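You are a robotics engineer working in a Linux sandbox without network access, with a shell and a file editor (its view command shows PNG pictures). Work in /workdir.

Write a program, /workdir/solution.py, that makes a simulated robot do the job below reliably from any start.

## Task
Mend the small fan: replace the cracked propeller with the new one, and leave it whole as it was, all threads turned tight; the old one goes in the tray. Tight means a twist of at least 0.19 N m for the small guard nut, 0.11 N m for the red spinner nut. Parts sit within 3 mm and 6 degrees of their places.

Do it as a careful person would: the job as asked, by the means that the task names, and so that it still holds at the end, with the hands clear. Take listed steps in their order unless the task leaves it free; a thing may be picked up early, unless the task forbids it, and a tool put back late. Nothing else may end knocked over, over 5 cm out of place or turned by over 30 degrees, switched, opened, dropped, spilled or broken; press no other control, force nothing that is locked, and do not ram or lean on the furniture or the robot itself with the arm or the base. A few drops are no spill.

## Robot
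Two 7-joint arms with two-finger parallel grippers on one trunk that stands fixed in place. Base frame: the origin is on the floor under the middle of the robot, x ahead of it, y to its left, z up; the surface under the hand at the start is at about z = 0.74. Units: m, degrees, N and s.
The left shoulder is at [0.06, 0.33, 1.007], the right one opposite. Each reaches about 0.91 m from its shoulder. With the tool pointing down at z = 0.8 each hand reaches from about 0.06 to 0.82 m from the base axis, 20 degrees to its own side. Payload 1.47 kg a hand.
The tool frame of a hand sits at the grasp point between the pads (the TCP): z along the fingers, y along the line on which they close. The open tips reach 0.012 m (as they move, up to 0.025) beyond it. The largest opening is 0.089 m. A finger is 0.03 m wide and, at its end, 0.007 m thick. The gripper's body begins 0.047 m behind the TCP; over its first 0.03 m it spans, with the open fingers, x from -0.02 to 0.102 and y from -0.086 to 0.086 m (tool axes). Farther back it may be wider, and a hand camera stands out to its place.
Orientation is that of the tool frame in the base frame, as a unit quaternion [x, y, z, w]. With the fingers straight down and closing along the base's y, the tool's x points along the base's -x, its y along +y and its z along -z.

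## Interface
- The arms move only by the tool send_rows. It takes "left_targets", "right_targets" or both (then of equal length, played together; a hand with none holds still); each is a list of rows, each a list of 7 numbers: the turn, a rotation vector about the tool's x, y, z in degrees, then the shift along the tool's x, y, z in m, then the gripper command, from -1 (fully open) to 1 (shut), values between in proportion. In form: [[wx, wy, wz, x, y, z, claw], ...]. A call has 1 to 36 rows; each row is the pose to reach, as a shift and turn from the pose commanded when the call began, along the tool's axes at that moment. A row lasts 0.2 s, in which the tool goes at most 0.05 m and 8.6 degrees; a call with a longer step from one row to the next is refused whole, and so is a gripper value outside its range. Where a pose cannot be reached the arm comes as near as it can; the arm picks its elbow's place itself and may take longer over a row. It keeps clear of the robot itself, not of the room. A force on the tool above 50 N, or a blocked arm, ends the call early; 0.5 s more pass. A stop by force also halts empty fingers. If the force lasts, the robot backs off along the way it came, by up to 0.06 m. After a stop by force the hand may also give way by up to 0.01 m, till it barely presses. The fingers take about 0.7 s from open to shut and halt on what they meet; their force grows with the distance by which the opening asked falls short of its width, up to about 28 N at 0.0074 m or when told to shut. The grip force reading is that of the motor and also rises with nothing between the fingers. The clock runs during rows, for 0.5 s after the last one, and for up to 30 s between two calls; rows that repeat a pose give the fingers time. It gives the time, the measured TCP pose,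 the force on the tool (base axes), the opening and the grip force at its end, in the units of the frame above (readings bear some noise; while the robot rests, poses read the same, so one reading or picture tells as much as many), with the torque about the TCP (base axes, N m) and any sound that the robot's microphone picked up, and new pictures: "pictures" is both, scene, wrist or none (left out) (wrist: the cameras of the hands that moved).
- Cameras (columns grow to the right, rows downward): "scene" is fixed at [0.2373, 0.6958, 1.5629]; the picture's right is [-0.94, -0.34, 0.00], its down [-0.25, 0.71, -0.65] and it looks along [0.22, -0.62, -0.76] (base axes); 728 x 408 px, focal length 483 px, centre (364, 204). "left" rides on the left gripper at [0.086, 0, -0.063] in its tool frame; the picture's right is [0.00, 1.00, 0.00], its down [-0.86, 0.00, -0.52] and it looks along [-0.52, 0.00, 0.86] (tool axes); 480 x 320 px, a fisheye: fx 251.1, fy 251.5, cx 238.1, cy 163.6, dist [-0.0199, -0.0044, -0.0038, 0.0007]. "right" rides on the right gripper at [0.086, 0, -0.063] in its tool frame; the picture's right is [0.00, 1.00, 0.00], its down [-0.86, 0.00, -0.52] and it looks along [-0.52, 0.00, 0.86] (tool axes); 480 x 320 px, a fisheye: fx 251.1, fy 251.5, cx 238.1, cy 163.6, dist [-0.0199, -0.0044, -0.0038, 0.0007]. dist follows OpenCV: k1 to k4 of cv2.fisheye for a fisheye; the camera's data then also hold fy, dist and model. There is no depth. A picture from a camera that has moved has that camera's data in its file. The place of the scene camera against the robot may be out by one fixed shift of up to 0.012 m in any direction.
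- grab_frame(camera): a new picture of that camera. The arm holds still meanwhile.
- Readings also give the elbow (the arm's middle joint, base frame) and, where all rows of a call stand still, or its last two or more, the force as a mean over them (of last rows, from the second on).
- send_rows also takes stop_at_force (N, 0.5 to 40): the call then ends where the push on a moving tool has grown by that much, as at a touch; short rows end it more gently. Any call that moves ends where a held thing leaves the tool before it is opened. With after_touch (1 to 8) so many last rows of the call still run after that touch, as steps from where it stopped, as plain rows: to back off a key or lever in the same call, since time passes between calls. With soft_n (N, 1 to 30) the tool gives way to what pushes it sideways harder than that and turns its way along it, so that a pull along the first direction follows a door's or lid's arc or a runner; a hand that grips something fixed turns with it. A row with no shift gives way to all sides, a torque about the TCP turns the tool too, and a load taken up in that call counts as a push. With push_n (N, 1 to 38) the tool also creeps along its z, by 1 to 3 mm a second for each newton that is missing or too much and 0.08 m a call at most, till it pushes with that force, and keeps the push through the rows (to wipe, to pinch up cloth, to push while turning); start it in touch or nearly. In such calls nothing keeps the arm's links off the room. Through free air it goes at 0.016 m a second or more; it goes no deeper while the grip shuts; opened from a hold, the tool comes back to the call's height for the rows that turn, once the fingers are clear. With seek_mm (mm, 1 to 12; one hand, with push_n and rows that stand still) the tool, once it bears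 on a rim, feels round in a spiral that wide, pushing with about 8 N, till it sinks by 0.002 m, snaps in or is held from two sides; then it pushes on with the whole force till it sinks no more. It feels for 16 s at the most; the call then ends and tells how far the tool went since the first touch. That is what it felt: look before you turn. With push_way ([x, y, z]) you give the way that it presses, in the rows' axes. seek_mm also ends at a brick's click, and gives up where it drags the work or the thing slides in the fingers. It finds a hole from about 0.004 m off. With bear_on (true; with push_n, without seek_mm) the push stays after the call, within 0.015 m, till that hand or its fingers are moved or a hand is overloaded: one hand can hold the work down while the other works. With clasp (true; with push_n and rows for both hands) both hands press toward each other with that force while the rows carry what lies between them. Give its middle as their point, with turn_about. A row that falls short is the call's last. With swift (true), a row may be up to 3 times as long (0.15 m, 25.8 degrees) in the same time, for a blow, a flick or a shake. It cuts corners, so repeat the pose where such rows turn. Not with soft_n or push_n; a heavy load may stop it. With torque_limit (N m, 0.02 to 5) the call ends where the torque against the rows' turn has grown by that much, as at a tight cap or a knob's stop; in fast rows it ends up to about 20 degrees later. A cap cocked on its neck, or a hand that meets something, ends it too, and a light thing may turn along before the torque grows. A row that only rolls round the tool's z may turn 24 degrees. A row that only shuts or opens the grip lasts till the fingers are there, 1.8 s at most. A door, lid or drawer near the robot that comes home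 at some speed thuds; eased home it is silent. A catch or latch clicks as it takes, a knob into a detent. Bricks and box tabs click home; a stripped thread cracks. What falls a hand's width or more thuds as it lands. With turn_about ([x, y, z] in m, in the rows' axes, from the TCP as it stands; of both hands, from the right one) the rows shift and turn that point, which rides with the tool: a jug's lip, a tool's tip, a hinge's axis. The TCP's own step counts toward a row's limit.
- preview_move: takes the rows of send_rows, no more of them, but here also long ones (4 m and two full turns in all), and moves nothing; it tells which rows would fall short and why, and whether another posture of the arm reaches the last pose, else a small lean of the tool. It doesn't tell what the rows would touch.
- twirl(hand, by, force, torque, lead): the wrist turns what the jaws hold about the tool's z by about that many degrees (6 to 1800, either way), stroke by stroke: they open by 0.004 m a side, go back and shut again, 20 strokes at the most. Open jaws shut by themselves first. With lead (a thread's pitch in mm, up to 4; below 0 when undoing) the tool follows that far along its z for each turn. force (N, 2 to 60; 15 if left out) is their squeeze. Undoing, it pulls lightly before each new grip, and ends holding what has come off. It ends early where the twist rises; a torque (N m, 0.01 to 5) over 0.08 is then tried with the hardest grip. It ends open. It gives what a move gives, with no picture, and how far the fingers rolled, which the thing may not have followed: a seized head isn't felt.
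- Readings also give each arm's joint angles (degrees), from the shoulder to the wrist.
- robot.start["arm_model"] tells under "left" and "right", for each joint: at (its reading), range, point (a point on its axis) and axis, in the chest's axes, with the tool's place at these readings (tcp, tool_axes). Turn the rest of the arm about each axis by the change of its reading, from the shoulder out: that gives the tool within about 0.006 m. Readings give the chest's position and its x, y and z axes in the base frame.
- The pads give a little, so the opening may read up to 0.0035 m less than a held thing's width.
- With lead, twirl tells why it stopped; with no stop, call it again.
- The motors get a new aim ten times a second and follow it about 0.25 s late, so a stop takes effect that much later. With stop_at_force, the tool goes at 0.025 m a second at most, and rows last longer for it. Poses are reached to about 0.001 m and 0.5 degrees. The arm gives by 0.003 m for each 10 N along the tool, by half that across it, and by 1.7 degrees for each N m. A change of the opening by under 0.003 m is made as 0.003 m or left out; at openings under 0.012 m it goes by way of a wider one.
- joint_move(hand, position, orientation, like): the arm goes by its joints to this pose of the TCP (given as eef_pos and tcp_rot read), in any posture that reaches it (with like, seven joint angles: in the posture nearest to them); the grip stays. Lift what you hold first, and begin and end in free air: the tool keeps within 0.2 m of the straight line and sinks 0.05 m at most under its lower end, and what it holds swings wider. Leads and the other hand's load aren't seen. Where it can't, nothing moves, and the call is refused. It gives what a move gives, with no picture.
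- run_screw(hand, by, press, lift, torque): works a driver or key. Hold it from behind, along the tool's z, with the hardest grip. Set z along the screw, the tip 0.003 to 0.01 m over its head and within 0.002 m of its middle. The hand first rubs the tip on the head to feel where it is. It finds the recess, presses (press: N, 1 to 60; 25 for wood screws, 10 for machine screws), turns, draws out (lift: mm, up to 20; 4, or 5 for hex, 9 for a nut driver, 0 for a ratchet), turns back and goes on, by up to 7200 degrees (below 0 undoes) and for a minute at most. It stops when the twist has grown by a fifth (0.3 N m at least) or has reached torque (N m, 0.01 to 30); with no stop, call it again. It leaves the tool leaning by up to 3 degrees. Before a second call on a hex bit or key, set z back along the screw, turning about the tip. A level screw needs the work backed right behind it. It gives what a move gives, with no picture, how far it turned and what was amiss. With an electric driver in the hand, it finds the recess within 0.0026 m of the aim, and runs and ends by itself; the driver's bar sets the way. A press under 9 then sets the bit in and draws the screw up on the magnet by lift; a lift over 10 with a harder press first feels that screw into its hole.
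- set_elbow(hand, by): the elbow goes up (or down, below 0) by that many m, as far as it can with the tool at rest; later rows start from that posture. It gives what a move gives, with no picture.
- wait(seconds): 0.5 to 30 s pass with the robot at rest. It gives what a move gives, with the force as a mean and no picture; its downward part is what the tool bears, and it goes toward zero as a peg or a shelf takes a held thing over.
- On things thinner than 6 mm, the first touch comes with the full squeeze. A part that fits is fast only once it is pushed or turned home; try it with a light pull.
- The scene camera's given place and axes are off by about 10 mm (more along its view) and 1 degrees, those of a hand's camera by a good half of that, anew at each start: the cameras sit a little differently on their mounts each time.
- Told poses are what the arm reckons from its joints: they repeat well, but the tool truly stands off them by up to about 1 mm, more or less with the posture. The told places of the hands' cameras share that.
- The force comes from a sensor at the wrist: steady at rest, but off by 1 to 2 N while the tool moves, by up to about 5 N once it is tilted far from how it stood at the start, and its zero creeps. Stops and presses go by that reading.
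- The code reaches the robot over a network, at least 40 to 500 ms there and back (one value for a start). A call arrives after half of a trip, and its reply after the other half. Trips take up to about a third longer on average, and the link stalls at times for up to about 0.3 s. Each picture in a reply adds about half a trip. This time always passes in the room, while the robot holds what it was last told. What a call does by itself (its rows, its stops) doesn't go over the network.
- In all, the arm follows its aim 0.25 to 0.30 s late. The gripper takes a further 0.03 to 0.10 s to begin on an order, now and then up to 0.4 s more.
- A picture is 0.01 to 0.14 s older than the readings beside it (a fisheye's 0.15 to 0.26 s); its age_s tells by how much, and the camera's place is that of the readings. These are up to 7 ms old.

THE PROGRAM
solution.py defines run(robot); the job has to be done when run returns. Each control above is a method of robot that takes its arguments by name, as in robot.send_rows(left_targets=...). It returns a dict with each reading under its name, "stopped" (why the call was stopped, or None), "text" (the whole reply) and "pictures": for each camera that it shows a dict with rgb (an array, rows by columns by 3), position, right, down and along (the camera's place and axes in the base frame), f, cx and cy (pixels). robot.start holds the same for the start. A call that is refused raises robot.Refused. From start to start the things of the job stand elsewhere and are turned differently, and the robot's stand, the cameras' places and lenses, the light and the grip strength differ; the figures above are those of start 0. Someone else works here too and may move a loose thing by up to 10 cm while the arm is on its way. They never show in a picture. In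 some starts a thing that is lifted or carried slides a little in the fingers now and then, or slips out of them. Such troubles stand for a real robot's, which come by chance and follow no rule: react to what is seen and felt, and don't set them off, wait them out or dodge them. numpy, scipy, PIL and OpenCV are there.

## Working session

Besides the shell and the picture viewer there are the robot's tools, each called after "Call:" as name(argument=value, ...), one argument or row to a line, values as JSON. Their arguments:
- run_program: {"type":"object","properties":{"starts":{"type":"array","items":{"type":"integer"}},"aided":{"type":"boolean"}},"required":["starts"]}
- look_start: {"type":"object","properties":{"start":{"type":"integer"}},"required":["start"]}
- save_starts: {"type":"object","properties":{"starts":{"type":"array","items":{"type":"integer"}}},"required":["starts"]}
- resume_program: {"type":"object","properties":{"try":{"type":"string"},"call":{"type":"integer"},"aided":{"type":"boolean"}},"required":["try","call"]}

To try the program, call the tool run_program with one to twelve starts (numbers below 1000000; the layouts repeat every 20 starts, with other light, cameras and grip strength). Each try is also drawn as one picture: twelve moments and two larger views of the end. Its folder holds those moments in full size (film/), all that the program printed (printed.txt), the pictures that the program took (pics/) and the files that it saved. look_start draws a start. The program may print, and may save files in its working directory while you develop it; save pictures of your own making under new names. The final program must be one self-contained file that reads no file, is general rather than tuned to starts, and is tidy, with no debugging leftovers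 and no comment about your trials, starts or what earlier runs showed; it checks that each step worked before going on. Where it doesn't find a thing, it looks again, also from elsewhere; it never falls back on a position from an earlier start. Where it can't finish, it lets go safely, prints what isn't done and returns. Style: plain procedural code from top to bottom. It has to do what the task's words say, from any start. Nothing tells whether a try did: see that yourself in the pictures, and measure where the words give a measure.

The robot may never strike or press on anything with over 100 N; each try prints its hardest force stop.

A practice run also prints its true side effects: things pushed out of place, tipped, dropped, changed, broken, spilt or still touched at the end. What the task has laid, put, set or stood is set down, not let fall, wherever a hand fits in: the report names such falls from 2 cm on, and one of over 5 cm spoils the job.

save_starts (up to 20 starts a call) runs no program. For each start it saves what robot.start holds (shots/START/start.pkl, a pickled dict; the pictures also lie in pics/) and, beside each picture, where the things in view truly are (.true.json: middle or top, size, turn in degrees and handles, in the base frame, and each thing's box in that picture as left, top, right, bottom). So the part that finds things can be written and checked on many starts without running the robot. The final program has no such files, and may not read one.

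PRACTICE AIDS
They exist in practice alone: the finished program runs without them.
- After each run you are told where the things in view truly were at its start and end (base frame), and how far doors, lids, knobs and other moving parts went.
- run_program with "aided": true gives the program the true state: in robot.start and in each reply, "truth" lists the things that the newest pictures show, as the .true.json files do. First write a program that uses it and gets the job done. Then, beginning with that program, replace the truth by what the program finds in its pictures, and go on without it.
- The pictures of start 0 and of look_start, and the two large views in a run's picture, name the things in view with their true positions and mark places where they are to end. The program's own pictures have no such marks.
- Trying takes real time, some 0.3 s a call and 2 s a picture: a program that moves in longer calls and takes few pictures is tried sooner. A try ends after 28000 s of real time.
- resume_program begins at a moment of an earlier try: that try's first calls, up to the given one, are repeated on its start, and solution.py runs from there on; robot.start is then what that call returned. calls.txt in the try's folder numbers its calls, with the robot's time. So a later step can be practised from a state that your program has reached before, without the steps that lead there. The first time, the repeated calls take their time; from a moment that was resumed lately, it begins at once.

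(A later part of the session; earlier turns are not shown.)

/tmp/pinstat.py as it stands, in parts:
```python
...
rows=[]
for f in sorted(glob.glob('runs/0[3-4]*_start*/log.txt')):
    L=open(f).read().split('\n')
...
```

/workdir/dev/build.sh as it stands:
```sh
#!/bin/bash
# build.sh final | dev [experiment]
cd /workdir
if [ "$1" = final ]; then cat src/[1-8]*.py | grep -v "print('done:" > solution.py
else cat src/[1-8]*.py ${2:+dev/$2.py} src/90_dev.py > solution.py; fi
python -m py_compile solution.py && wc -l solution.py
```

Call:
run_program(
  starts=[508,227,229,218,235,325],
  aided=true,
)

```text
start 508: the program ran to its end; ended at 1780 s after 659 calls; force stops 0; side effects: none; picture: runs/049_start508/film.png
truly, at the start (base frame, m): new propeller middle [0.499, 0.287, 0.757], turned 6.0 degrees; small front guard middle [0.565, 0.03, 0.9], turned -90.0 degrees; small rear guard middle [0.565, 0.03, 0.855], turned -90.0 degrees; small guard nut middle [0.555, 0.03, 0.842], turned -90.0 degrees; red spinner nut middle [0.555, 0.03, 0.9], turned -90.0 degrees; black guard pin middle [0.682, 0.03, 0.876], turned -90.0 degrees; black guard pin middle [0.491, 0.14, 0.876], turned -90.0 degrees; black guard pin middle [0.492, -0.08, 0.876], turned -90.0 degrees; cracked propeller middle [0.555, 0.02, 0.874], turned -90.0 degrees; guard scrap top [0.689, -0.236, 0.744], turned -85.0 degrees
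truly, at the end (base frame, m): new propeller middle [0.563, 0.036, 0.874], turned 33.0 degrees; small front guard middle [0.565, 0.03, 0.9], turned -90.0 degrees; small rear guard middle [0.565, 0.03, 0.855], turned -90.0 degrees; small guard nut middle [0.555, 0.03, 0.842], turned -87.0 degrees; red spinner nut middle [0.555, 0.03, 0.9], turned -25.0 degrees; black guard pin middle [0.682, 0.03, 0.875], turned -90.0 degrees; black guard pin middle [0.491, 0.14, 0.876], turned -94.0 degrees; black guard pin middle [0.492, -0.08, 0.875], turned -88.0 degrees; cracked propeller middle [0.681, -0.236, 0.761], turned 174.0 degrees; guard scrap top [0.689, -0.236, 0.744], turned -85.0 degrees; rubber cord bush middle [0.485, 0.72, 0.755], turned -90.0 degrees; red fibre washer middle [0.41, 0.78, 0.751], turned -90.0 degrees; yellow cross screwdriver middle [0.619, 0.725, 0.848], turned 83.0 degrees
the held thing slipped out; trying again
the held thing slipped out; trying again
The fan is mended.

start 227: the program ran to its end; ended at 1220 s after 484 calls; force stops 0; side effects: none; picture: runs/049_start227/film.png
truly, at the start (base frame, m): new propeller middle [0.532, 0.327, 0.757], turned -2.0 degrees; small front guard middle [0.615, 0.03, 0.9], turned -90.0 degrees; small rear guard middle [0.615, 0.03, 0.855], turned -90.0 degrees; small guard nut middle [0.605, 0.03, 0.842], turned -90.0 degrees; red spinner nut middle [0.605, 0.03, 0.9], turned -90.0 degrees; black guard pin middle [0.541, 0.14, 0.876], turned -90.0 degrees; black guard pin middle [0.541, -0.08, 0.876], turned -90.0 degrees; cracked propeller middle [0.605, 0.02, 0.874], turned -90.0 degrees; guard scrap top [0.666, -0.316, 0.744], turned -116.0 degrees
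truly, at the end (base frame, m): new propeller middle [0.606, 0.02, 0.874], turned -87.0 degrees; small front guard middle [0.615, 0.031, 0.9], turned -90.0 degrees; small rear guard middle [0.615, 0.03, 0.855], turned -90.0 degrees; small guard nut middle [0.605, 0.03, 0.842], turned -88.0 degrees; red spinner nut middle [0.605, 0.03, 0.9], turned -59.0 degrees; black guard pin middle [0.732, 0.03, 0.875], turned -78.0 degrees; black guard pin middle [0.542, 0.14, 0.877], turned -91.0 degrees; cracked propeller middle [0.665, -0.318, 0.761], turned 155.0 degrees; guard scrap top [0.666, -0.316, 0.744], turned -116.0 degrees; rubber cord bush middle [0.535, 0.72, 0.755], turned -90.0 degrees; red fibre washer middle [0.46, 0.78, 0.751], turned -90.0 degrees
The fan is mended.

start 229: the program ran to its end; ended at 1260 s after 521 calls; force stops 0; side effects: none; picture: runs/049_start229/film.png
truly, at the start (base frame, m): new propeller middle [0.377, 0.289, 0.757], turned 108.0 degrees; small front guard middle [0.465, -0.07, 0.9], turned -90.0 degrees; small rear guard middle [0.465, -0.07, 0.855], turned -90.0 degrees; small guard nut middle [0.455, -0.07, 0.842], turned -90.0 degrees; red spinner nut middle [0.455, -0.07, 0.9], turned -90.0 degrees; black guard pin middle [0.582, -0.07, 0.876], turned -90.0 degrees; black guard pin middle [0.391, 0.04, 0.876], turned -90.0 degrees; black guard pin middle [0.392, -0.18, 0.876], turned -90.0 degrees; cracked propeller middle [0.455, -0.08, 0.874], turned -90.0 degrees; guard scrap top [0.526, -0.342, 0.744], turned -58.0 degrees; tray middle [0.526, -0.342, 0.755], turned -58.0 degrees
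truly, at the end (base frame, m): new propeller middle [0.464, -0.064, 0.874], turned 31.0 degrees; small front guard middle [0.465, -0.07, 0.9], turned -90.0 degrees; small rear guard middle [0.465, -0.07, 0.855], turned -90.0 degrees; red spinner nut middle [0.455, -0.07, 0.9], turned 119.0 degrees; black guard pin middle [0.582, -0.07, 0.876], turned -89.0 degrees; black guard pin middle [0.392, 0.04, 0.876], turned -95.0 degrees; black guard pin middle [0.392, -0.18, 0.876], turned -89.0 degrees; cracked propeller middle [0.51, -0.35, 0.761], turned 152.0 degrees; guard scrap top [0.526, -0.342, 0.744], turned -58.0 degrees; yellow cross screwdriver middle [0.519, 0.625, 0.848], turned 83.0 degrees; rubber cord bush middle [0.385, 0.62, 0.755], turned -90.0 degrees; red fibre washer middle [0.31, 0.68, 0.751], turned -90.0 degrees; grey pivot cap middle [0.385, 0.69, 0.747], turned -90.0 degrees; pointer dial middle [0.465, 0.69, 0.751], turned -60.0 degrees; toothed tilt ring middle [0.32, 0.765, 0.744], turned -90.0 degrees; black capacitor middle [0.395, 0.775, 0.755], turned -96.0 degrees
the held thing slipped out; trying again
the fingers did not close on the new propeller; trying again
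The fan is mended.

start 218: the program ran to its end; ended at 1121 s after 454 calls; force stops 0; side effects: none; picture: runs/049_start218/film.png
truly, at the start (base frame, m): new propeller middle [0.452, 0.231, 0.757], turned -76.0 degrees; small front guard middle [0.465, -0.02, 0.9], turned -90.0 degrees; small rear guard middle [0.465, -0.02, 0.855], turned -90.0 degrees; small guard nut middle [0.455, -0.02, 0.842], turned -90.0 degrees; red spinner nut middle [0.455, -0.02, 0.9], turned -90.0 degrees; black guard pin middle [0.582, -0.02, 0.876], turned -90.0 degrees; black guard pin middle [0.391, 0.09, 0.876], turned -90.0 degrees; black guard pin middle [0.392, -0.13, 0.876], turned -90.0 degrees; cracked propeller middle [0.455, -0.03, 0.874], turned -90.0 degrees; guard scrap top [0.591, -0.223, 0.744], turned -88.0 degrees
truly, at the end (base frame, m): new propeller middle [0.456, -0.029, 0.874], turned -85.0 degrees; small front guard middle [0.465, -0.02, 0.9], turned -90.0 degrees; small rear guard middle [0.465, -0.02, 0.855], turned -90.0 degrees; red spinner nut middle [0.455, -0.02, 0.9], turned 140.0 degrees; black guard pin middle [0.582, -0.02, 0.876], turned -98.0 degrees; black guard pin middle [0.391, 0.09, 0.875], turned -93.0 degrees; black guard pin middle [0.392, -0.13, 0.877], turned -90.0 degrees; cracked propeller middle [0.576, -0.234, 0.761], turned -166.0 degrees; guard scrap top [0.591, -0.223, 0.744], turned -88.0 degrees; yellow cross screwdriver middle [0.519, 0.675, 0.848], turned 83.0 degrees; red fibre washer middle [0.31, 0.73, 0.751], turned -90.0 degrees; pointer dial middle [0.465, 0.74, 0.751], turned -60.0 degrees; toothed tilt ring middle [0.32, 0.815, 0.744], turned -90.0 degrees
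The fan is mended.

start 235: the program ran to its end; ended at 1205 s after 473 calls; force stops 0; side effects: none; picture: runs/049_start235/film.png
truly, at the start (base frame, m): new propeller middle [0.687, 0.223, 0.757], turned -95.0 degrees; small front guard middle [0.615, 0.03, 0.9], turned -90.0 degrees; small rear guard middle [0.615, 0.03, 0.855], turned -90.0 degrees; small guard nut middle [0.605, 0.03, 0.842], turned -90.0 degrees; red spinner nut middle [0.605, 0.03, 0.9], turned -90.0 degrees; black guard pin middle [0.732, 0.03, 0.876], turned -90.0 degrees; black guard pin middle [0.541, 0.14, 0.876], turned -90.0 degrees; black guard pin middle [0.541, -0.08, 0.876], turned -90.0 degrees; cracked propeller middle [0.605, 0.02, 0.874], turned -90.0 degrees; guard scrap top [0.573, -0.282, 0.744], turned -105.0 degrees
truly, at the end (base frame, m): new propeller middle [0.604, 0.02, 0.874], turned -92.0 degrees; small front guard middle [0.615, 0.031, 0.9], turned -90.0 degrees; small rear guard middle [0.615, 0.03, 0.855], turned -90.0 degrees; small guard nut middle [0.605, 0.03, 0.842], turned -88.0 degrees; red spinner nut middle [0.605, 0.03, 0.9], turned -58.0 degrees; black guard pin middle [0.732, 0.03, 0.875], turned -92.0 degrees; black guard pin middle [0.541, 0.14, 0.875], turned -91.0 degrees; black guard pin middle [0.542, -0.08, 0.875], turned -88.0 degrees; cracked propeller middle [0.558, -0.29, 0.761], turned -160.0 degrees; guard scrap top [0.575, -0.282, 0.744], turned -105.0 degrees; rubber cord bush middle [0.535, 0.72, 0.755], turned -90.0 degrees
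The fan is mended.

start 325: the program ran to its end; ended at 1173 s after 464 calls; force stops 0; side effects: none; picture: runs/049_start325/film.png
truly, at the start (base frame, m): new propeller middle [0.587, 0.399, 0.757], turned -84.0 degrees; small front guard middle [0.565, 0.03, 0.9], turned -90.0 degrees; small rear guard middle [0.565, 0.03, 0.855], turned -90.0 degrees; red spinner nut middle [0.555, 0.03, 0.9], turned -90.0 degrees; black guard pin middle [0.682, 0.03, 0.876], turned -90.0 degrees; black guard pin middle [0.491, 0.14, 0.876], turned -90.0 degrees; black guard pin middle [0.491, -0.08, 0.876], turned -90.0 degrees; cracked propeller middle [0.555, 0.02, 0.874], turned -90.0 degrees; guard scrap top [0.6, -0.248, 0.744], turned -93.0 degrees
truly, at the end (base frame, m): new propeller middle [0.555, 0.02, 0.874], turned -91.0 degrees; small front guard middle [0.565, 0.029, 0.9], turned -90.0 degrees; small rear guard middle [0.565, 0.03, 0.855], turned -90.0 degrees; small guard nut middle [0.555, 0.03, 0.842], turned -89.0 degrees; red spinner nut middle [0.555, 0.03, 0.9], turned -124.0 degrees; black guard pin middle [0.682, 0.03, 0.876], turned -90.0 degrees; black guard pin middle [0.492, 0.14, 0.875], turned -92.0 degrees; black guard pin middle [0.492, -0.08, 0.877], turned -89.0 degrees; cracked propeller middle [0.588, -0.234, 0.761], turned 127.0 degrees; guard scrap top [0.6, -0.248, 0.744], turned -93.0 degrees; rubber cord bush middle [0.485, 0.72, 0.755], turned -90.0 degrees; red fibre washer middle [0.41, 0.78, 0.751], turned -90.0 degrees
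the fingers did not close on the spinner nut; trying again
The fan is mended.
```

```bash
cd /workdir && sed -i "s#runs/0\[3-4\]\*_start\*#runs/049_start*#" /tmp/pinstat.py && python /tmp/pinstat.py | sed 's/np.float64//g' | sed -n '1,/----/p'; grep -h "PRINT" runs/049_start*/log.txt | grep "pin pressed" | awk '{print $6,$7}' | tr '\n' ';'; echo; grep -n "PRINT" runs/049_start325/log.txt | grep -v "done:"; grep -n "spinner" runs/049_start325/log.txt | grep -B6 -A8 "did not close" | cut -c1-220
```

```text
18
049_start218 R 0 0.7822 0 0.9127 [(-3.3)] -4.7 -6.5 -11.0 21 False False 0.0009
049_start218 R 0 0.7822 0 0.9128 [(-1.4)] -4.6 -5.0 -10.5 16 True True -0.0005
049_start218 R 0 0.7825 0 0.9127 [(-1.7)] -3.8 -4.5 -10.7 24 False False 0.0011
049_start227 R 0 0.7823 0 0.913 [(-3.0)] -4.3 -4.8 -10.5 29 False False 0.0028
049_start227 R 0 0.7816 0 0.9119 [(-2.7)] -3.9 -4.3 -10.1 20 False False 0.0013
049_start227 L 14 0.7864 0 0.9169 [(-2.5)] -3.7 -4.4 -11.3 24 False False 0.0032
049_start229 R 0 0.7817 0 0.912 [(-1.9)] -5.3 -5.5 -10.6 29 False False 0.0012
049_start229 R 0 0.7819 0 0.9124 [(-0.7)] -4.5 -4.6 -10.7 29 False False 0.0024
049_start229 R 0 0.7825 0 0.912 [(-2.6)] -3.9 -6.4 -10.3 24 False False 0.001
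049_start235 R 0 0.7809 0 0.912 [(-3.6)] -4.6 -5.1 -11.1 31 False False 0.0016
049_start235 R 0 0.7813 1 0.9134 [(-4.9)] -5.9 -6.0 -12.0 22 False False 0.002
049_start235 L 14 0.7851 0 0.9164 [(-3.9)] -4.9 -5.4 -11.1 25 False False 0.0035
049_start325 R 0 0.7825 0 0.9123 [(-2.3)] -3.8 -3.8 -10.0 26 False False 0.0016
049_start325 R 0 0.7825 0 0.9138 [(-4.1)] -4.1 -4.8 -11.1 16 False False 0.0014
049_start325 L 2 0.7836 0 0.9146 [(-4.0)] -6.9 -7.0 -12.2 18 True True -0.0
049_start508 R 1 0.781 0 0.9119 [(-3.4)] -4.5 -4.8 -11.5 33 False False 0.0029
049_start508 R 0 0.7813 0 0.9111 [(-1.2)] -4.7 -4.8 -10.1 22 True True -0.0001
049_start508 L 2 0.782 1 0.9139 [(-2.4)] -6.1 -6.1 -10.6 28 False False 0.0033
----
True 0.0006;True -0.0005;True 0.0003;True -0.0007;True 0.0007;True -0.0005;True -0.0001;True -0.0001;True 0.0002;True -0.0005;True -0.0004;True -0.0005;True 0.0009;True -0.0004;True -0.0;True -0.0001;True -0.0001;True -0.0008;
269:PRINT t=687.9 the fingers did not close on the spinner nut; trying again
473:PRINT t=1165.7 The fan is mended.
263:#262 t680.7 R fit_spinner_on_propeller/fit_spinner/pick/move  p [0.3649, -0.0752, 0.7967] fac -180.0 tilt 0.0 F [1.0, 0.3, 0.3] Tz 0.01 w 0.042 J 40 4 0 -140 
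264:#263 t683.2 R fit_spinner_on_propeller/fit_spinner/pick/grip/lower/shift  p [0.3653, -0.075, 0.7725] fac -180.0 tilt 0.0 F [0.6, 0.4, 0.5] Tz 0.0 w 0.042 J 40 8 0 -140 
265:#264 t684.2 R fit_spinner_on_propeller/fit_spinner/pick/grip/lower/shift  p [0.3655, -0.0758, 0.7675] fac -180.0 tilt 0.0 F [0.8, 0.5, 0.7] Tz 0.01 w 0.042 J 40 9 0 -140 
266:#265 t685.4 R fit_spinner_on_propeller/fit_spinner/pick/grip/set_fingers  p [0.3655, -0.0757, 0.7675] fac -180.0 tilt 0.0 F [0.9, 0.4, 0.7] Tz 0.01 w 0.0 J 40 9 0 -140 
267:#266 t686.7 R fit_spinner_on_propeller/fit_spinner/pick/grip/let_go/set_fingers  p [0.3655, -0.0757, 0.7675] fac -180.0 tilt 0.0 F [0.7, 0.5, 0.9] Tz 0.01 w 0.042 J 40 9 0 -140 
268:#267 t687.9 R fit_spinner_on_propeller/fit_spinner/pick/grip/let_go/shift  p [0.3649, -0.0761, 0.8017] fac -180.0 tilt 0.0 F [0.6, 0.3, 0.1] Tz 0.0 w 0.042 J 39 3 0 -140 
269:PRINT t=687.9 the fingers did not close on the spinner nut; trying again
271:#269 t691.8 R fit_spinner_on_propeller/fit_spinner/locate_spinner/views_round/set_fingers  p [0.3647, -0.0763, 0.8517] fac -180.0 tilt 0.0 F [0.5, 0.3, 0.3] Tz 0.0 w 0.0887 J 39 -3 0 -140 
272:#270 t693.4 R fit_spinner_on_propeller/fit_spinner/locate_spinner/views_round/reach/move  p [0.3648, -0.0762, 1.0489] fac -180.0 tilt 0.2 F [0.9, 0.4, -0.2] Tz 0.0 w 0.0887 J 39 -16 0 -140 
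273:#271 t697.0 R fit_spinner_on_propeller/fit_spinner/locate_spinner/views_round/reach joint_move p [0.4046, -0.0427, 1.0487] fac 40.0 tilt 0.2 F [0.7, 0.2, 0.4] Tz 0.0 w 0.0887 J 34 -5 4 0 
274:#272 pic p043 right fit_spinner_on_propeller/fit_spinner/locate_spinner/views_round/look
275:#273 t698.4 R fit_spinner_on_propeller/fit_spinner/pick/set_fingers  p [0.4045, -0.0428, 1.0488] fac 39.5 tilt 0.3 F [0.5, 0.3, 0.5] Tz 0.0 w 0.0415 J 34 -6 4 0 
276:#274 t702.2 R fit_spinner_on_propeller/fit_spinner/pick/reach joint_move p [0.4131, -0.1017, 1.0492] fac -120.1 tilt 0.3 F [0.8, 0.3, 0.3] Tz 0.01 w 0.0415 J 14 -12 16 149 
277:#275 t703.2 R fit_spinner_on_propeller/fit_spinner/pick/sight/view_from/travel/move  p [0.4223, -0.0836, 0.9888] fac -119.9 tilt 0.3 F [0.8, 0.5, 0.2] Tz 0.01 w 0.0415 J 14 -7 18 151 
278:#276 t706.6 R fit_spinner_on_propeller/fit_spinner/pick/sight/view_from/travel/move  p [0.4226, -0.0843, 0.9287] fac -119.9 tilt 0.2 F [0.4, 0.2, 0.5] Tz 0.01 w 0.0415 J 14 -3 19 152 
```

```bash
cd /workdir && dev/build.sh final && python dev/lint.py; cp solution.py dev/final_050.py; md5sum solution.py; grep -n "done:\|open(\|pickle\|truth\|log(" solution.py; awk 'length>120' solution.py | wc -l; grep -n "print(" solution.py
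```

```text
1871 solution.py
unused ['run']
long []
no doc []
0d2482a0c8a3bcdc71f43fa8815e53ec  solution.py
405:    green, warm, dark = 3 * (green - red) / total, 3 * (red - blue) / total, -np.log(total)
1868:        print(f"Stopped: {trouble}. Not done: {'; '.join(name for name, _ in steps)}.")
0
902:            print(f'{trouble}; trying again')
1866:        print('The fan is mended.')
1868:        print(f"Stopped: {trouble}. Not done: {'; '.join(name for name, _ in steps)}.")
```

Call:
run_program(
  starts=[600,601,602,603,604,605,606,607,608,609,610,611],
)

```text
start 600: the program ran to its end; ended at 1211 s after 489 calls; force stops 0; side effects: none; picture: runs/050_start600/film.png
truly, at the start (base frame, m): new propeller middle [0.4, 0.251, 0.757], turned -138.0 degrees; small front guard middle [0.465, -0.07, 0.9], turned -90.0 degrees; small rear guard middle [0.465, -0.07, 0.855], turned -90.0 degrees; small guard nut middle [0.455, -0.07, 0.842], turned -90.0 degrees; red spinner nut middle [0.455, -0.07, 0.9], turned -90.0 degrees; black guard pin middle [0.582, -0.07, 0.876], turned -90.0 degrees; black guard pin middle [0.391, 0.04, 0.876], turned -90.0 degrees; black guard pin middle [0.392, -0.18, 0.876], turned -90.0 degrees; cracked propeller middle [0.455, -0.08, 0.874], turned -90.0 degrees; guard scrap top [0.458, -0.363, 0.744], turned -109.0 degrees
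truly, at the end (base frame, m): new propeller middle [0.447, -0.064, 0.874], turned 147.0 degrees; small front guard middle [0.465, -0.07, 0.9], turned -90.0 degrees; small rear guard middle [0.465, -0.07, 0.855], turned -90.0 degrees; small guard nut middle [0.455, -0.07, 0.842], turned -88.0 degrees; red spinner nut middle [0.455, -0.07, 0.9], turned 119.0 degrees; black guard pin middle [0.582, -0.07, 0.875], turned -89.0 degrees; black guard pin middle [0.392, -0.18, 0.877], turned -88.0 degrees; cracked propeller middle [0.46, -0.363, 0.761], turned 165.0 degrees; guard scrap top [0.458, -0.363, 0.744], turned -109.0 degrees; yellow cross screwdriver middle [0.519, 0.625, 0.848], turned 83.0 degrees; rubber cord bush middle [0.385, 0.62, 0.755], turned -90.0 degrees; red fibre washer middle [0.31, 0.68, 0.751], turned -90.0 degrees; grey pivot cap middle [0.385, 0.69, 0.747], turned -90.0 degrees; pointer dial middle [0.465, 0.69, 0.751], turned -60.0 degrees; tray middle [0.458, -0.363, 0.755], turned -109.0 degrees; pole clamp knob middle [0.555, 0.716, 0.769], turned -90.0 degrees
the held thing slipped out; trying again
Stopped: the fallen pin was not found. Not done: press the guard pins home.

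start 601: the program ran to its end; ended at 1223 s after 486 calls; force stops 0; side effects: none; picture: runs/050_start601/film.png
truly, at the start (base frame, m): new propeller middle [0.54, 0.278, 0.757], turned -117.0 degrees; small front guard middle [0.515, 0.03, 0.9], turned -90.0 degrees; small rear guard middle [0.515, 0.03, 0.855], turned -90.0 degrees; red spinner nut middle [0.505, 0.03, 0.9], turned -90.0 degrees; black guard pin middle [0.632, 0.03, 0.876], turned -90.0 degrees; black guard pin middle [0.441, 0.14, 0.876], turned -90.0 degrees; black guard pin middle [0.441, -0.08, 0.876], turned -90.0 degrees; cracked propeller middle [0.505, 0.02, 0.874], turned -90.0 degrees; guard scrap top [0.673, -0.242, 0.744], turned -95.0 degrees
truly, at the end (base frame, m): new propeller middle [0.504, 0.02, 0.874], turned -93.0 degrees; small front guard middle [0.515, 0.03, 0.9], turned -90.0 degrees; small rear guard middle [0.515, 0.03, 0.855], turned -90.0 degrees; red spinner nut middle [0.505, 0.03, 0.9], turned 148.0 degrees; black guard pin middle [0.632, 0.03, 0.875], turned -88.0 degrees; black guard pin middle [0.442, 0.14, 0.876], turned -90.0 degrees; black guard pin middle [0.442, -0.08, 0.875], turned -88.0 degrees; cracked propeller middle [0.669, -0.229, 0.761], turned 16.0 degrees; guard scrap top [0.673, -0.242, 0.744], turned -95.0 degrees; yellow cross screwdriver middle [0.569, 0.725, 0.848], turned 83.0 degrees; rubber cord bush middle [0.435, 0.72, 0.755], turned -90.0 degrees; red fibre washer middle [0.36, 0.78, 0.751], turned -90.0 degrees; grey pivot cap middle [0.435, 0.79, 0.747], turned -90.0 degrees
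The fan is mended.

start 602: the program ran to its end; ended at 781 s after 268 calls; force stops 0; side effects: guard spinner on the floor; picture: runs/050_start602/film.png
truly, at the start (base frame, m): new propeller middle [0.535, 0.351, 0.757], turned -134.0 degrees; small front guard middle [0.565, 0.08, 0.9], turned -90.0 degrees; small rear guard middle [0.565, 0.08, 0.855], turned -90.0 degrees; small guard nut middle [0.555, 0.08, 0.842], turned -90.0 degrees; red spinner nut middle [0.555, 0.08, 0.9], turned -90.0 degrees; black guard pin middle [0.682, 0.08, 0.876], turned -90.0 degrees; black guard pin middle [0.491, 0.19, 0.876], turned -90.0 degrees; black guard pin middle [0.492, -0.03, 0.876], turned -90.0 degrees; cracked propeller middle [0.555, 0.07, 0.874], turned -90.0 degrees; guard scrap top [0.639, -0.139, 0.744], turned -97.0 degrees
truly, at the end (base frame, m): new propeller middle [0.535, 0.351, 0.757], turned -134.0 degrees; small front guard middle [0.466, 0.597, 0.77], turned -93.0 degrees; small rear guard middle [0.565, 0.08, 0.855], turned -90.0 degrees; small guard nut middle [0.555, 0.08, 0.842], turned -90.0 degrees; red spinner nut middle [-0.439, -0.435, 0.014], turned 75.0 degrees; black guard pin middle [0.394, -0.103, 0.757], turned -180.0 degrees; black guard pin middle [0.395, -0.135, 0.757], turned -120.0 degrees; black guard pin middle [0.395, -0.167, 0.757], turned -59.0 degrees; cracked propeller middle [0.638, -0.144, 0.761], turned 178.0 degrees; guard scrap top [0.639, -0.139, 0.744], turned -97.0 degrees; rubber cord bush middle [0.485, 0.77, 0.755], turned -90.0 degrees
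the held thing slipped out; trying again
Stopped: the fallen spinner nut was not found. Not done: take the spinner nut off; lay the cracked propeller in the tray; tighten the guard nut; fit the new propeller; fit and tighten the spinner nut; fit the front guard; press the guard pins home.

start 603: the program ran to its end; ended at 1145 s after 487 calls; force stops 0; side effects: none; picture: runs/050_start603/film.png
truly, at the start (base frame, m): new propeller middle [0.42, 0.304, 0.757], turned -153.0 degrees; small front guard middle [0.465, 0.03, 0.9], turned -90.0 degrees; small rear guard middle [0.465, 0.03, 0.855], turned -90.0 degrees; small guard nut middle [0.455, 0.03, 0.842], turned -90.0 degrees; red spinner nut middle [0.455, 0.03, 0.9], turned -90.0 degrees; black guard pin middle [0.582, 0.03, 0.876], turned -90.0 degrees; black guard pin middle [0.391, 0.14, 0.876], turned -90.0 degrees; black guard pin middle [0.392, -0.08, 0.876], turned -90.0 degrees; cracked propeller middle [0.455, 0.02, 0.874], turned -90.0 degrees; guard scrap top [0.615, -0.283, 0.744], turned -88.0 degrees
truly, at the end (base frame, m): new propeller middle [0.447, 0.036, 0.874], turned 149.0 degrees; small front guard middle [0.464, 0.03, 0.9], turned -90.0 degrees; small rear guard middle [0.465, 0.03, 0.855], turned -90.0 degrees; small guard nut middle [0.455, 0.03, 0.842], turned -90.0 degrees; red spinner nut middle [0.455, 0.03, 0.9], turned 161.0 degrees; black guard pin middle [0.582, 0.03, 0.875], turned -88.0 degrees; black guard pin middle [0.391, 0.14, 0.876], turned -93.0 degrees; black guard pin middle [0.392, -0.08, 0.876], turned -88.0 degrees; cracked propeller middle [0.599, -0.269, 0.761], turned 156.0 degrees; guard scrap top [0.615,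 -0.283, 0.744], turned -88.0 degrees; yellow cross screwdriver middle [0.519, 0.725, 0.848], turned 83.0 degrees; rubber cord bush middle [0.385, 0.72, 0.755], turned -90.0 degrees; grey pivot cap middle [0.385, 0.79, 0.747], turned -90.0 degrees
The fan is mended.

start 604: the program ran to its end; ended at 1170 s after 469 calls; force stops 0; side effects: none; picture: runs/050_start604/film.png
truly, at the start (base frame, m): new propeller middle [0.576, 0.21, 0.757], turned -21.0 degrees; small front guard middle [0.565, -0.07, 0.9], turned -90.0 degrees; small rear guard middle [0.565, -0.07, 0.855], turned -90.0 degrees; small guard nut middle [0.555, -0.07, 0.842], turned -90.0 degrees; red spinner nut middle [0.555, -0.07, 0.9], turned -90.0 degrees; black guard pin middle [0.682, -0.07, 0.876], turned -90.0 degrees; black guard pin middle [0.491, 0.04, 0.876], turned -90.0 degrees; black guard pin middle [0.492, -0.18, 0.876], turned -90.0 degrees; cracked propeller middle [0.555, -0.08, 0.874], turned -90.0 degrees; guard scrap top [0.722, -0.399, 0.744], turned -96.0 degrees
truly, at the end (base frame, m): new propeller middle [0.555, -0.079, 0.874], turned -92.0 degrees; small front guard middle [0.565, -0.07, 0.9], turned -90.0 degrees; small rear guard middle [0.565, -0.07, 0.855], turned -90.0 degrees; red spinner nut middle [0.555, -0.07, 0.9], turned 74.0 degrees; black guard pin middle [0.682, -0.07, 0.876], turned -89.0 degrees; black guard pin middle [0.491, 0.04, 0.875], turned -92.0 degrees; black guard pin middle [0.492, -0.18, 0.876], turned -89.0 degrees; cracked propeller middle [0.705, -0.385, 0.761], turned 140.0 degrees; guard scrap top [0.722, -0.399, 0.744], turned -96.0 degrees; red fibre washer middle [0.41, 0.68, 0.751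], turned -90.0 degrees; rubber cord bush middle [0.485, 0.62, 0.755], turned -90.0 degrees; yellow cross screwdriver middle [0.619, 0.625, 0.848], turned 83.0 degrees; grey pivot cap middle [0.485, 0.69, 0.747], turned -90.0 degrees; toothed tilt ring middle [0.42, 0.765, 0.744], turned -90.0 degrees
The fan is mended.

start 605: the program ran to its end; ended at 1188 s after 474 calls; force stops 0; side effects: none; picture: runs/050_start605/film.png
truly, at the start (base frame, m): new propeller middle [0.587, 0.399, 0.757], turned -84.0 degrees; small front guard middle [0.565, 0.03, 0.9], turned -90.0 degrees; small rear guard middle [0.565, 0.03, 0.855], turned -90.0 degrees; small guard nut middle [0.555, 0.03, 0.842], turned -90.0 degrees; red spinner nut middle [0.555, 0.03, 0.9], turned -90.0 degrees; black guard pin middle [0.682, 0.03, 0.876], turned -90.0 degrees; black guard pin middle [0.491, 0.14, 0.876], turned -90.0 degrees; black guard pin middle [0.492, -0.08, 0.876], turned -90.0 degrees; cracked propeller middle [0.555, 0.02, 0.874], turned -90.0 degrees; guard scrap top [0.6, -0.248, 0.744], turned -93.0 degrees
truly, at the end (base frame, m): new propeller middle [0.555, 0.02, 0.874], turned -90.0 degrees; small front guard middle [0.565, 0.03, 0.9], turned -90.0 degrees; small rear guard middle [0.565, 0.03, 0.855], turned -90.0 degrees; small guard nut middle [0.555, 0.03, 0.842], turned -88.0 degrees; red spinner nut middle [0.555, 0.03, 0.9], turned -59.0 degrees; black guard pin middle [0.682, 0.03, 0.875], turned -89.0 degrees; black guard pin middle [0.491, 0.14, 0.876], turned -91.0 degrees; cracked propeller middle [0.588, -0.234, 0.761], turned 126.0 degrees; guard scrap top [0.6, -0.248, 0.744], turned -93.0 degrees; rubber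 cord bush middle [0.485, 0.72, 0.755], turned -90.0 degrees; red fibre washer middle [0.41, 0.78, 0.751], turned -90.0 degrees; yellow cross screwdriver middle [0.619, 0.725, 0.848], turned 83.0 degrees
The fan is mended.

start 606: the program ran to its end; ended at 1221 s after 471 calls; force stops 0; side effects: none; picture: runs/050_start606/film.png
truly, at the start (base frame, m): new propeller middle [0.511, 0.295, 0.757], turned -5.0 degrees; small front guard middle [0.515, -0.02, 0.9], turned -90.0 degrees; small rear guard middle [0.515, -0.02, 0.855], turned -90.0 degrees; small guard nut middle [0.505, -0.02, 0.842], turned -90.0 degrees; red spinner nut middle [0.505, -0.02, 0.9], turned -90.0 degrees; black guard pin middle [0.632, -0.02, 0.876], turned -90.0 degrees; black guard pin middle [0.441, 0.09, 0.876], turned -90.0 degrees; black guard pin middle [0.442, -0.13, 0.876], turned -90.0 degrees; cracked propeller middle [0.505, -0.03, 0.874], turned -90.0 degrees; guard scrap top [0.484, -0.395, 0.744], turned -124.0 degrees
truly, at the end (base frame, m): new propeller middle [0.504, -0.03, 0.874], turned -96.0 degrees; small front guard middle [0.515, -0.02, 0.9], turned -90.0 degrees; small rear guard middle [0.515, -0.02, 0.855], turned -90.0 degrees; red spinner nut middle [0.505, -0.02, 0.9], turned 121.0 degrees; black guard pin middle [0.632, -0.02, 0.875], turned -90.0 degrees; black guard pin middle [0.441, 0.09, 0.875], turned -91.0 degrees; black guard pin middle [0.442, -0.13, 0.876], turned -90.0 degrees; cracked propeller middle [0.485, -0.394, 0.761], turned 142.0 degrees; guard scrap top [0.484, -0.395, 0.744], turned -124.0 degrees; yellow cross screwdriver middle [0.569, 0.675, 0.848], turned 83.0 degrees; rubber cord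 bush middle [0.435, 0.67, 0.755], turned -90.0 degrees; red fibre washer middle [0.36, 0.73, 0.751], turned -90.0 degrees; tray middle [0.484, -0.395, 0.755], turned -124.0 degrees; grey pivot cap middle [0.435, 0.74, 0.747], turned -90.0 degrees
The fan is mended.

start 607: the program ran to its end; ended at 1213 s after 507 calls; force stops 0; side effects: none; picture: runs/050_start607/film.png
truly, at the start (base frame, m): new propeller middle [0.532, 0.327, 0.757], turned -2.0 degrees; small front guard middle [0.615, 0.03, 0.9], turned -90.0 degrees; small rear guard middle [0.615, 0.03, 0.855], turned -90.0 degrees; red spinner nut middle [0.605, 0.03, 0.9], turned -90.0 degrees; black guard pin middle [0.732, 0.03, 0.876], turned -90.0 degrees; black guard pin middle [0.541, 0.14, 0.876], turned -90.0 degrees; black guard pin middle [0.542, -0.08, 0.876], turned -90.0 degrees; cracked propeller middle [0.605, 0.02, 0.874], turned -90.0 degrees; guard scrap top [0.666, -0.316, 0.744], turned -116.0 degrees
truly, at the end (base frame, m): new propeller middle [0.605, 0.021, 0.874], turned -92.0 degrees; small front guard middle [0.615, 0.031, 0.9], turned -90.0 degrees; small rear guard middle [0.615, 0.03, 0.855], turned -90.0 degrees; red spinner nut middle [0.605, 0.03, 0.9], turned -61.0 degrees; black guard pin middle [0.732, 0.03, 0.876], turned -87.0 degrees; black guard pin middle [0.541, 0.14, 0.875], turned -91.0 degrees; black guard pin middle [0.542, -0.08, 0.875], turned -88.0 degrees; cracked propeller middle [0.666, -0.316, 0.761], turned 155.0 degrees; guard scrap top [0.666, -0.316, 0.744], turned -116.0 degrees; rubber cord bush middle [0.535, 0.72, 0.755], turned -90.0 degrees; red fibre washer middle [0.46, 0.78, 0.751], turned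 -90.0 degrees
the new propeller is not where it was seen; trying again
The fan is mended.

start 608: the program ran to its end; ended at 1235 s after 470 calls; force stops 0; side effects: none; picture: runs/050_start608/film.png
truly, at the start (base frame, m): new propeller middle [0.499, 0.286, 0.757], turned 6.0 degrees; small front guard middle [0.565, 0.03, 0.9], turned -90.0 degrees; small rear guard middle [0.565, 0.03, 0.855], turned -90.0 degrees; red spinner nut middle [0.555, 0.03, 0.9], turned -90.0 degrees; black guard pin middle [0.682, 0.03, 0.876], turned -90.0 degrees; black guard pin middle [0.491, 0.14, 0.876], turned -90.0 degrees; black guard pin middle [0.491, -0.08, 0.876], turned -90.0 degrees; cracked propeller middle [0.555, 0.02, 0.874], turned -90.0 degrees; guard scrap top [0.689, -0.236, 0.744], turned -85.0 degrees
truly, at the end (base frame, m): new propeller middle [0.564, 0.035, 0.874], turned 29.0 degrees; small front guard middle [0.565, 0.03, 0.9], turned -90.0 degrees; small rear guard middle [0.565, 0.03, 0.855], turned -90.0 degrees; red spinner nut middle [0.555, 0.03, 0.9], turned -56.0 degrees; black guard pin middle [0.682, 0.03, 0.875], turned -91.0 degrees; black guard pin middle [0.492, 0.14, 0.875], turned -93.0 degrees; black guard pin middle [0.492, -0.08, 0.875], turned -89.0 degrees; cracked propeller middle [0.671, -0.222, 0.761], turned 144.0 degrees; guard scrap top [0.689, -0.236, 0.744], turned -85.0 degrees; rubber cord bush middle [0.485, 0.72, 0.755], turned -90.0 degrees; red fibre washer middle [0.41, 0.78, 0.751], turned -90.0 degrees; yellow cross screwdriver middle [0.619, 0.725, 0.848], turned 83.0 degrees
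The fan is mended.

start 609: the program ran to its end; ended at 1490 s after 609 calls; force stops 0; side effects: none; picture: runs/050_start609/film.png
truly, at the start (base frame, m): new propeller middle [0.377, 0.289, 0.757], turned 108.0 degrees; small front guard middle [0.465, -0.07, 0.9], turned -90.0 degrees; small rear guard middle [0.465, -0.07, 0.855], turned -90.0 degrees; small guard nut middle [0.455, -0.07, 0.842], turned -90.0 degrees; red spinner nut middle [0.455, -0.07, 0.9], turned -90.0 degrees; black guard pin middle [0.582, -0.07, 0.876], turned -90.0 degrees; black guard pin middle [0.391, 0.04, 0.876], turned -90.0 degrees; black guard pin middle [0.392, -0.18, 0.876], turned -90.0 degrees; cracked propeller middle [0.455, -0.08, 0.874], turned -90.0 degrees; guard scrap top [0.526, -0.342, 0.744], turned -58.0 degrees; tray middle [0.526, -0.342, 0.755], turned -58.0 degrees
truly, at the end (base frame, m): new propeller middle [0.464, -0.065, 0.874], turned 30.0 degrees; small front guard middle [0.465, -0.07, 0.9], turned -90.0 degrees; small rear guard middle [0.465, -0.07, 0.855], turned -90.0 degrees; red spinner nut middle [0.455, -0.07, 0.9], turned -59.0 degrees; black guard pin middle [0.582, -0.07, 0.875], turned -88.0 degrees; black guard pin middle [0.392, 0.04, 0.876], turned -91.0 degrees; black guard pin middle [0.392, -0.18, 0.877], turned -88.0 degrees; cracked propeller middle [0.511, -0.345, 0.761], turned 150.0 degrees; guard scrap top [0.526, -0.342, 0.744], turned -58.0 degrees; yellow cross screwdriver middle [0.519, 0.625, 0.848], turned 83.0 degrees; rubber cord bush middle [0.385, 0.62, 0.755], turned -90.0 degrees; red fibre washer middle [0.31, 0.68, 0.751], turned -90.0 degrees; grey pivot cap middle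 [0.385, 0.69, 0.747], turned -90.0 degrees; pointer dial middle [0.465, 0.69, 0.751], turned -60.0 degrees; toothed tilt ring middle [0.32, 0.765, 0.744], turned -90.0 degrees; pole clamp knob middle [0.555, 0.716, 0.769], turned -90.0 degrees
the held thing slipped out; trying again
the held thing slipped out; trying again
The fan is mended.

start 610: the program ran to its end; ended at 1205 s after 451 calls; force stops 0; side effects: none; picture: runs/050_start610/film.png
truly, at the start (base frame, m): new propeller middle [0.436, 0.39, 0.757], turned 157.0 degrees; small front guard middle [0.465, 0.03, 0.9], turned -90.0 degrees; small rear guard middle [0.465, 0.03, 0.855], turned -90.0 degrees; black guard pin middle [0.582, 0.03, 0.876], turned -90.0 degrees; black guard pin middle [0.391, 0.14, 0.876], turned -90.0 degrees; black guard pin middle [0.391, -0.08, 0.876], turned -90.0 degrees; cracked propeller middle [0.455, 0.02, 0.874], turned -90.0 degrees; guard scrap top [0.463, -0.192, 0.744], turned -91.0 degrees
truly, at the end (base frame, m): new propeller middle [0.446, 0.035, 0.874], turned 149.0 degrees; small front guard middle [0.465, 0.03, 0.9], turned -90.0 degrees; small rear guard middle [0.465, 0.03, 0.855], turned -90.0 degrees; black guard pin middle [0.582, 0.03, 0.876], turned -87.0 degrees; black guard pin middle [0.391, 0.14, 0.877], turned -91.0 degrees; black guard pin middle [0.392, -0.08, 0.876], turned -88.0 degrees; cracked propeller middle [0.477, -0.203, 0.761], turned -68.0 degrees; guard scrap top [0.463, -0.192, 0.744], turned -91.0 degrees; yellow cross screwdriver middle [0.519, 0.725, 0.848], turned 83.0 degrees; rubber cord bush middle [0.385, 0.72, 0.755], turned -90.0 degrees; red fibre washer middle [0.31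, 0.78, 0.751], turned -90.0 degrees; grey pivot cap middle [0.385, 0.79, 0.747], turned -90.0 degrees
The fan is mended.

start 611: the program ran to its end; ended at 1988 s after 846 calls; force stops 0; side effects: none; picture: runs/050_start611/film.png
truly, at the start (base frame, m): new propeller middle [0.485, 0.367, 0.757], turned -70.0 degrees; small front guard middle [0.565, 0.08, 0.9], turned -90.0 degrees; small rear guard middle [0.565, 0.08, 0.855], turned -90.0 degrees; small guard nut middle [0.555, 0.08, 0.842], turned -90.0 degrees; red spinner nut middle [0.555, 0.08, 0.9], turned -90.0 degrees; black guard pin middle [0.682, 0.08, 0.876], turned -90.0 degrees; black guard pin middle [0.491, 0.19, 0.876], turned -90.0 degrees; black guard pin middle [0.491, -0.03, 0.876], turned -90.0 degrees; cracked propeller middle [0.555, 0.07, 0.874], turned -90.0 degrees; guard scrap top [0.679, -0.274, 0.744], turned -89.0 degrees
truly, at the end (base frame, m): new propeller middle [0.555, 0.07, 0.874], turned -90.0 degrees; small front guard middle [0.565, 0.079, 0.9], turned -90.0 degrees; small rear guard middle [0.565, 0.08, 0.855], turned -90.0 degrees; red spinner nut middle [0.555, 0.08, 0.9], turned -11.0 degrees; black guard pin middle [0.682, 0.08, 0.876], turned -73.0 degrees; cracked propeller middle [0.667, -0.288, 0.761], turned -160.0 degrees; guard scrap top [0.679, -0.274, 0.744], turned -89.0 degrees; rubber cord bush middle [0.485, 0.77, 0.755], turned -90.0 degrees
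the held thing slipped out; trying again
the held thing slipped out; trying again
the held thing slipped out; trying again
the held thing slipped out; trying again
the held thing slipped out; trying again
The fan is mended.
```

```bash
cd /workdir && md5sum solution.py && ls runs/050_start600 runs/050_start600/film | head -40; wc -l runs/050_start600/calls.txt; grep -n -i "left the tool\|thud" runs/050_start60[029]/calls.txt runs/050_start611/calls.txt | cut -c1-260; head -5 runs/050_start600/calls.txt | cut -c1-300
```

```text
0d2482a0c8a3bcdc71f43fa8815e53ec  solution.py
runs/050_start600:
calls.txt
film
film.png
pics
printed.txt
solution.py

runs/050_start600/film:
00_0s.png
01_40s.png
02_71s.png
03_110s.png
04_157s.png
05_198s.png
06_273s.png
07_412s.png
08_658s.png
09_977s.png
10_1088s.png
11_1211s.png
489 runs/050_start600/calls.txt
1 2.8 s joint_move
2 5.3 s send_rows
3 5.4 s grab_frame
4 7.5 s send_rows
5 7.7 s grab_frame
```

View /workdir/runs/050_start600/film.png

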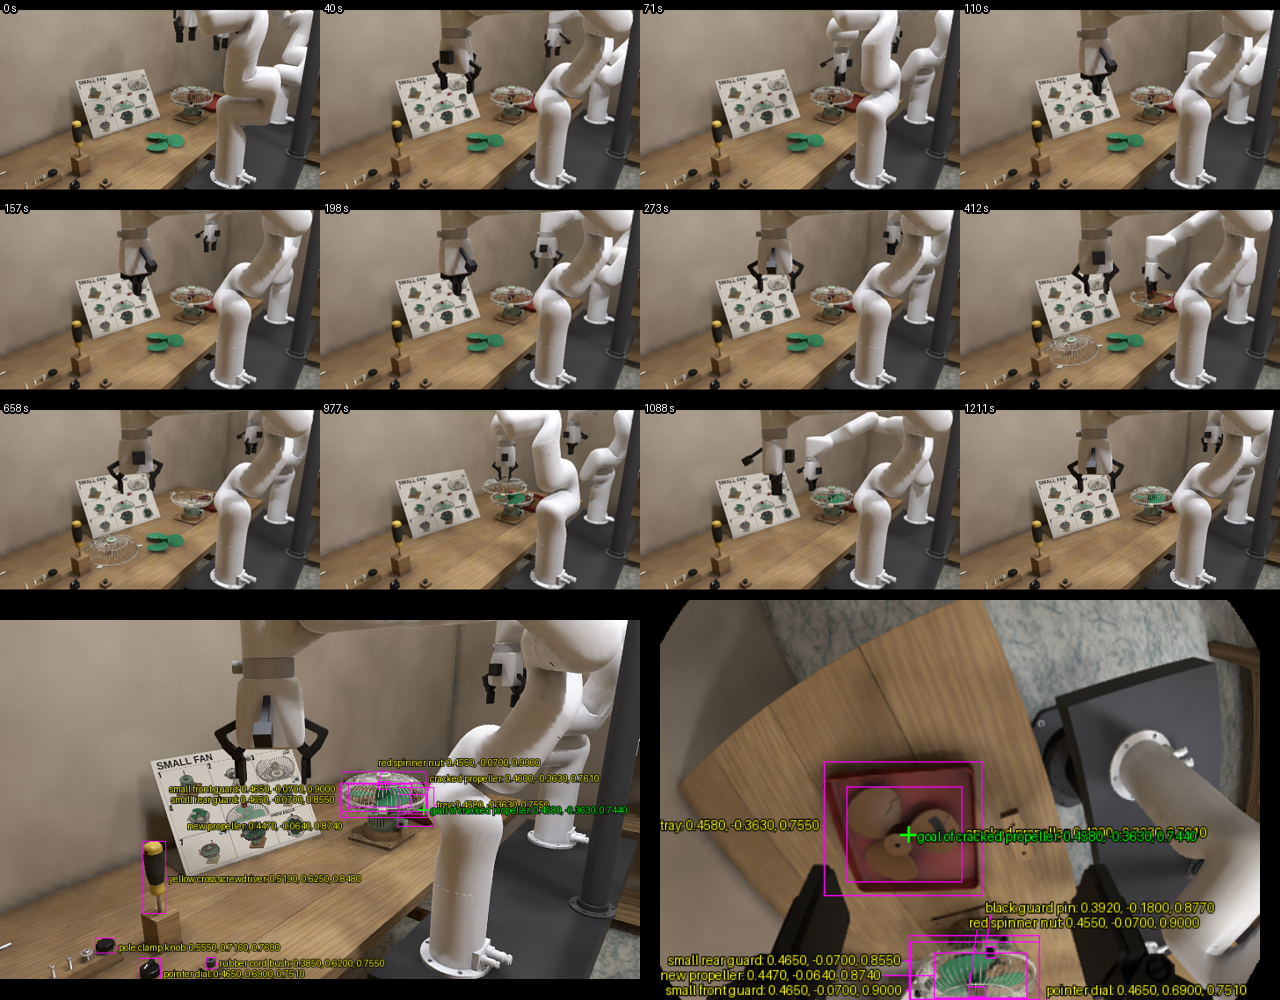

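View /workdir/runs/050_start611/film.png

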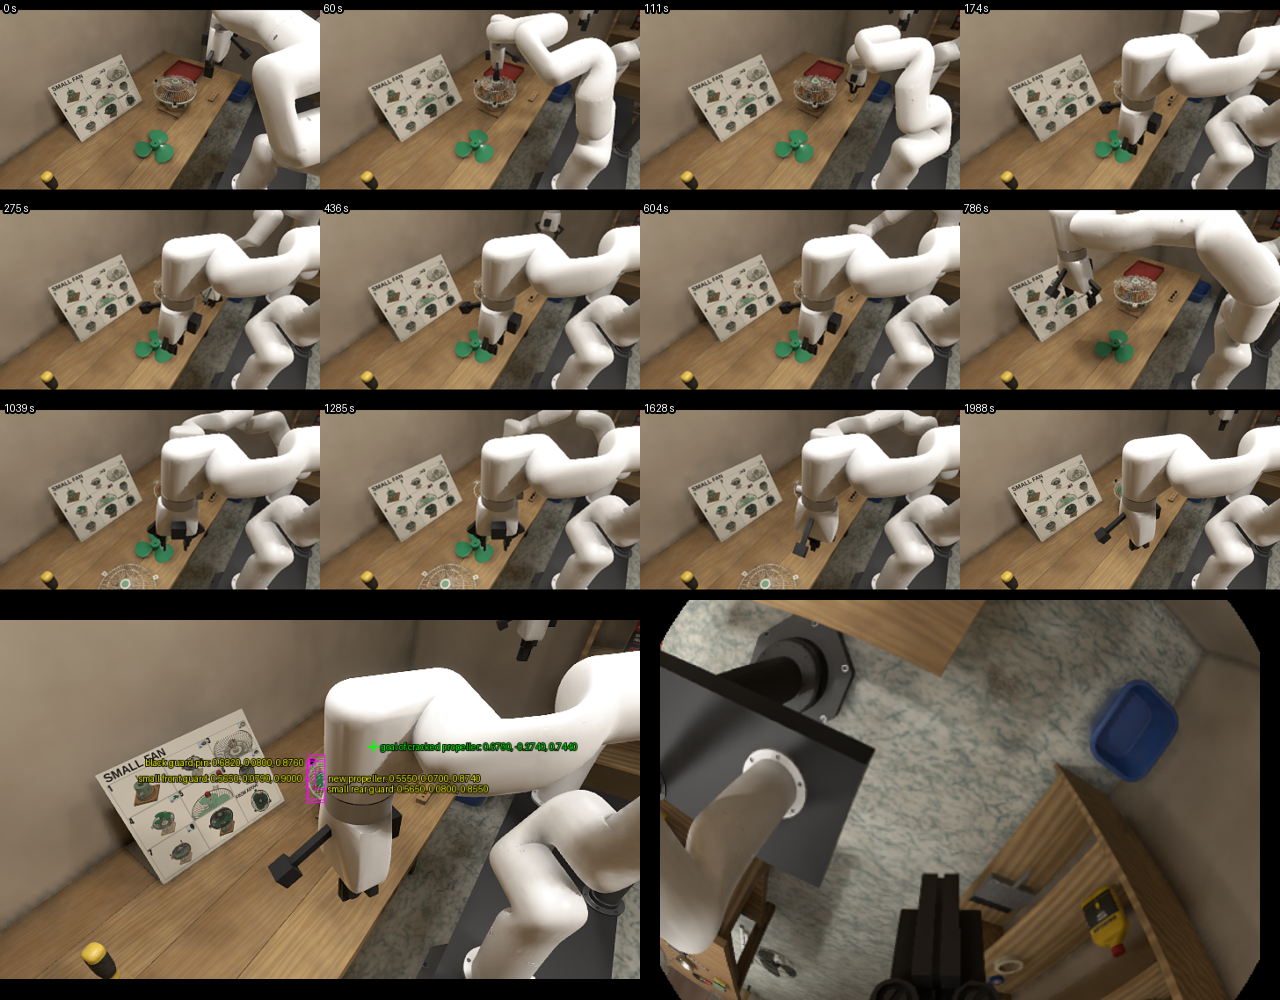

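```bash
cd /workdir && ls runs/050_start600/pics | grep png | tr '\n' ' '; echo; cat runs/050_start600/printed.txt | head; cat dev/sheet.py | head -30; cat runs/050_start600/pics/$(ls runs/050_start600/pics | grep json | tail -1)
```

```text
000_left.png 000_right.png 000_scene.png 004_right.png 006_right.png 008_right.png 011_right.png 013_right.png 015_right.png 018_right.png 021_right.png 023_right.png 033_right.png 037_right.png 042_left.png 044_left.png 046_left.png 049_left.png 051_left.png 053_left.png 056_left.png 058_left.png 071_right.png 083_right.png 096_right.png 102_right.png 116_right.png 119_right.png 121_right.png 124_right.png 126_right.png 129_right.png 133_right.png 135_right.png 138_right.png 140_right.png 142_right.png 145_right.png 148_right.png 150_right.png 153_right.png 155_right.png 160_left.png 162_left.png 164_left.png 170_right.png 180_right.png 189_right.png 195_left.png 197_left.png 199_left.png 219_right.png 222_right.png 245_right.png 248_right.png 267_right.png 271_right.png 296_left.png 299_left.png 305_left.png 328_right.png 334_right.png 365_left.png 368_left.png 379_left.png 405_right.png 414_right.png 442_right.png 451_right.png 496_right.png 499_right.png 502_right.png 504_right.png 506_right.png 509_right.png 512_right.png 514_right.png 516_right.png 518_right.png 520_right.png 522_right.png 525_right.png 527_right.png 529_right.png 531_right.png 535_left.png 537_left.png 540_left.png 
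the held thing slipped out; trying again
Stopped: the fallen pin was not found. Not done: press the guard pins home.
import sys,pickle,cv2,numpy as np
out,scale,n=sys.argv[1],float(sys.argv[2]),int(sys.argv[3])
ims=[]
for f in sys.argv[4:]:
    im=pickle.load(open(f,'rb'))['pic']['rgb'][...,::-1] if f.endswith('pkl') else cv2.imread(f)
    im=cv2.resize(im,None,fx=scale,fy=scale,interpolation=cv2.INTER_CUBIC)
    cv2.putText(im,f.split('/')[-1][:-4],(10,25),0,0.7,(0,255,255),2)
    ims.append(im)
H=max(i.shape[0] for i in ims);W=max(i.shape[1] for i in ims)
ims=[cv2.copyMakeBorder(i,0,H-i.shape[0],0,W-i.shape[1],0) for i in ims]
while len(ims)%n: ims.append(ims[0]*0)
cv2.imwrite(out,np.vstack([np.hstack(ims[i:i+n]) for i in range(0,len(ims),n)]))
{"position": [0.4261, 0.4366, 1.1823], "right": [1.0, -0.0012, -0.0016], "down": [-0.0002, -0.855, 0.5187], "along": [-0.002, -0.5187, -0.855], "f": 251.1, "cx": 238.1, "cy": 163.6, "fy": 251.5, "dist": [-0.0199, -0.0044, -0.0038, 0.0007], "model": "fisheye", "age_s": 0.172}
```

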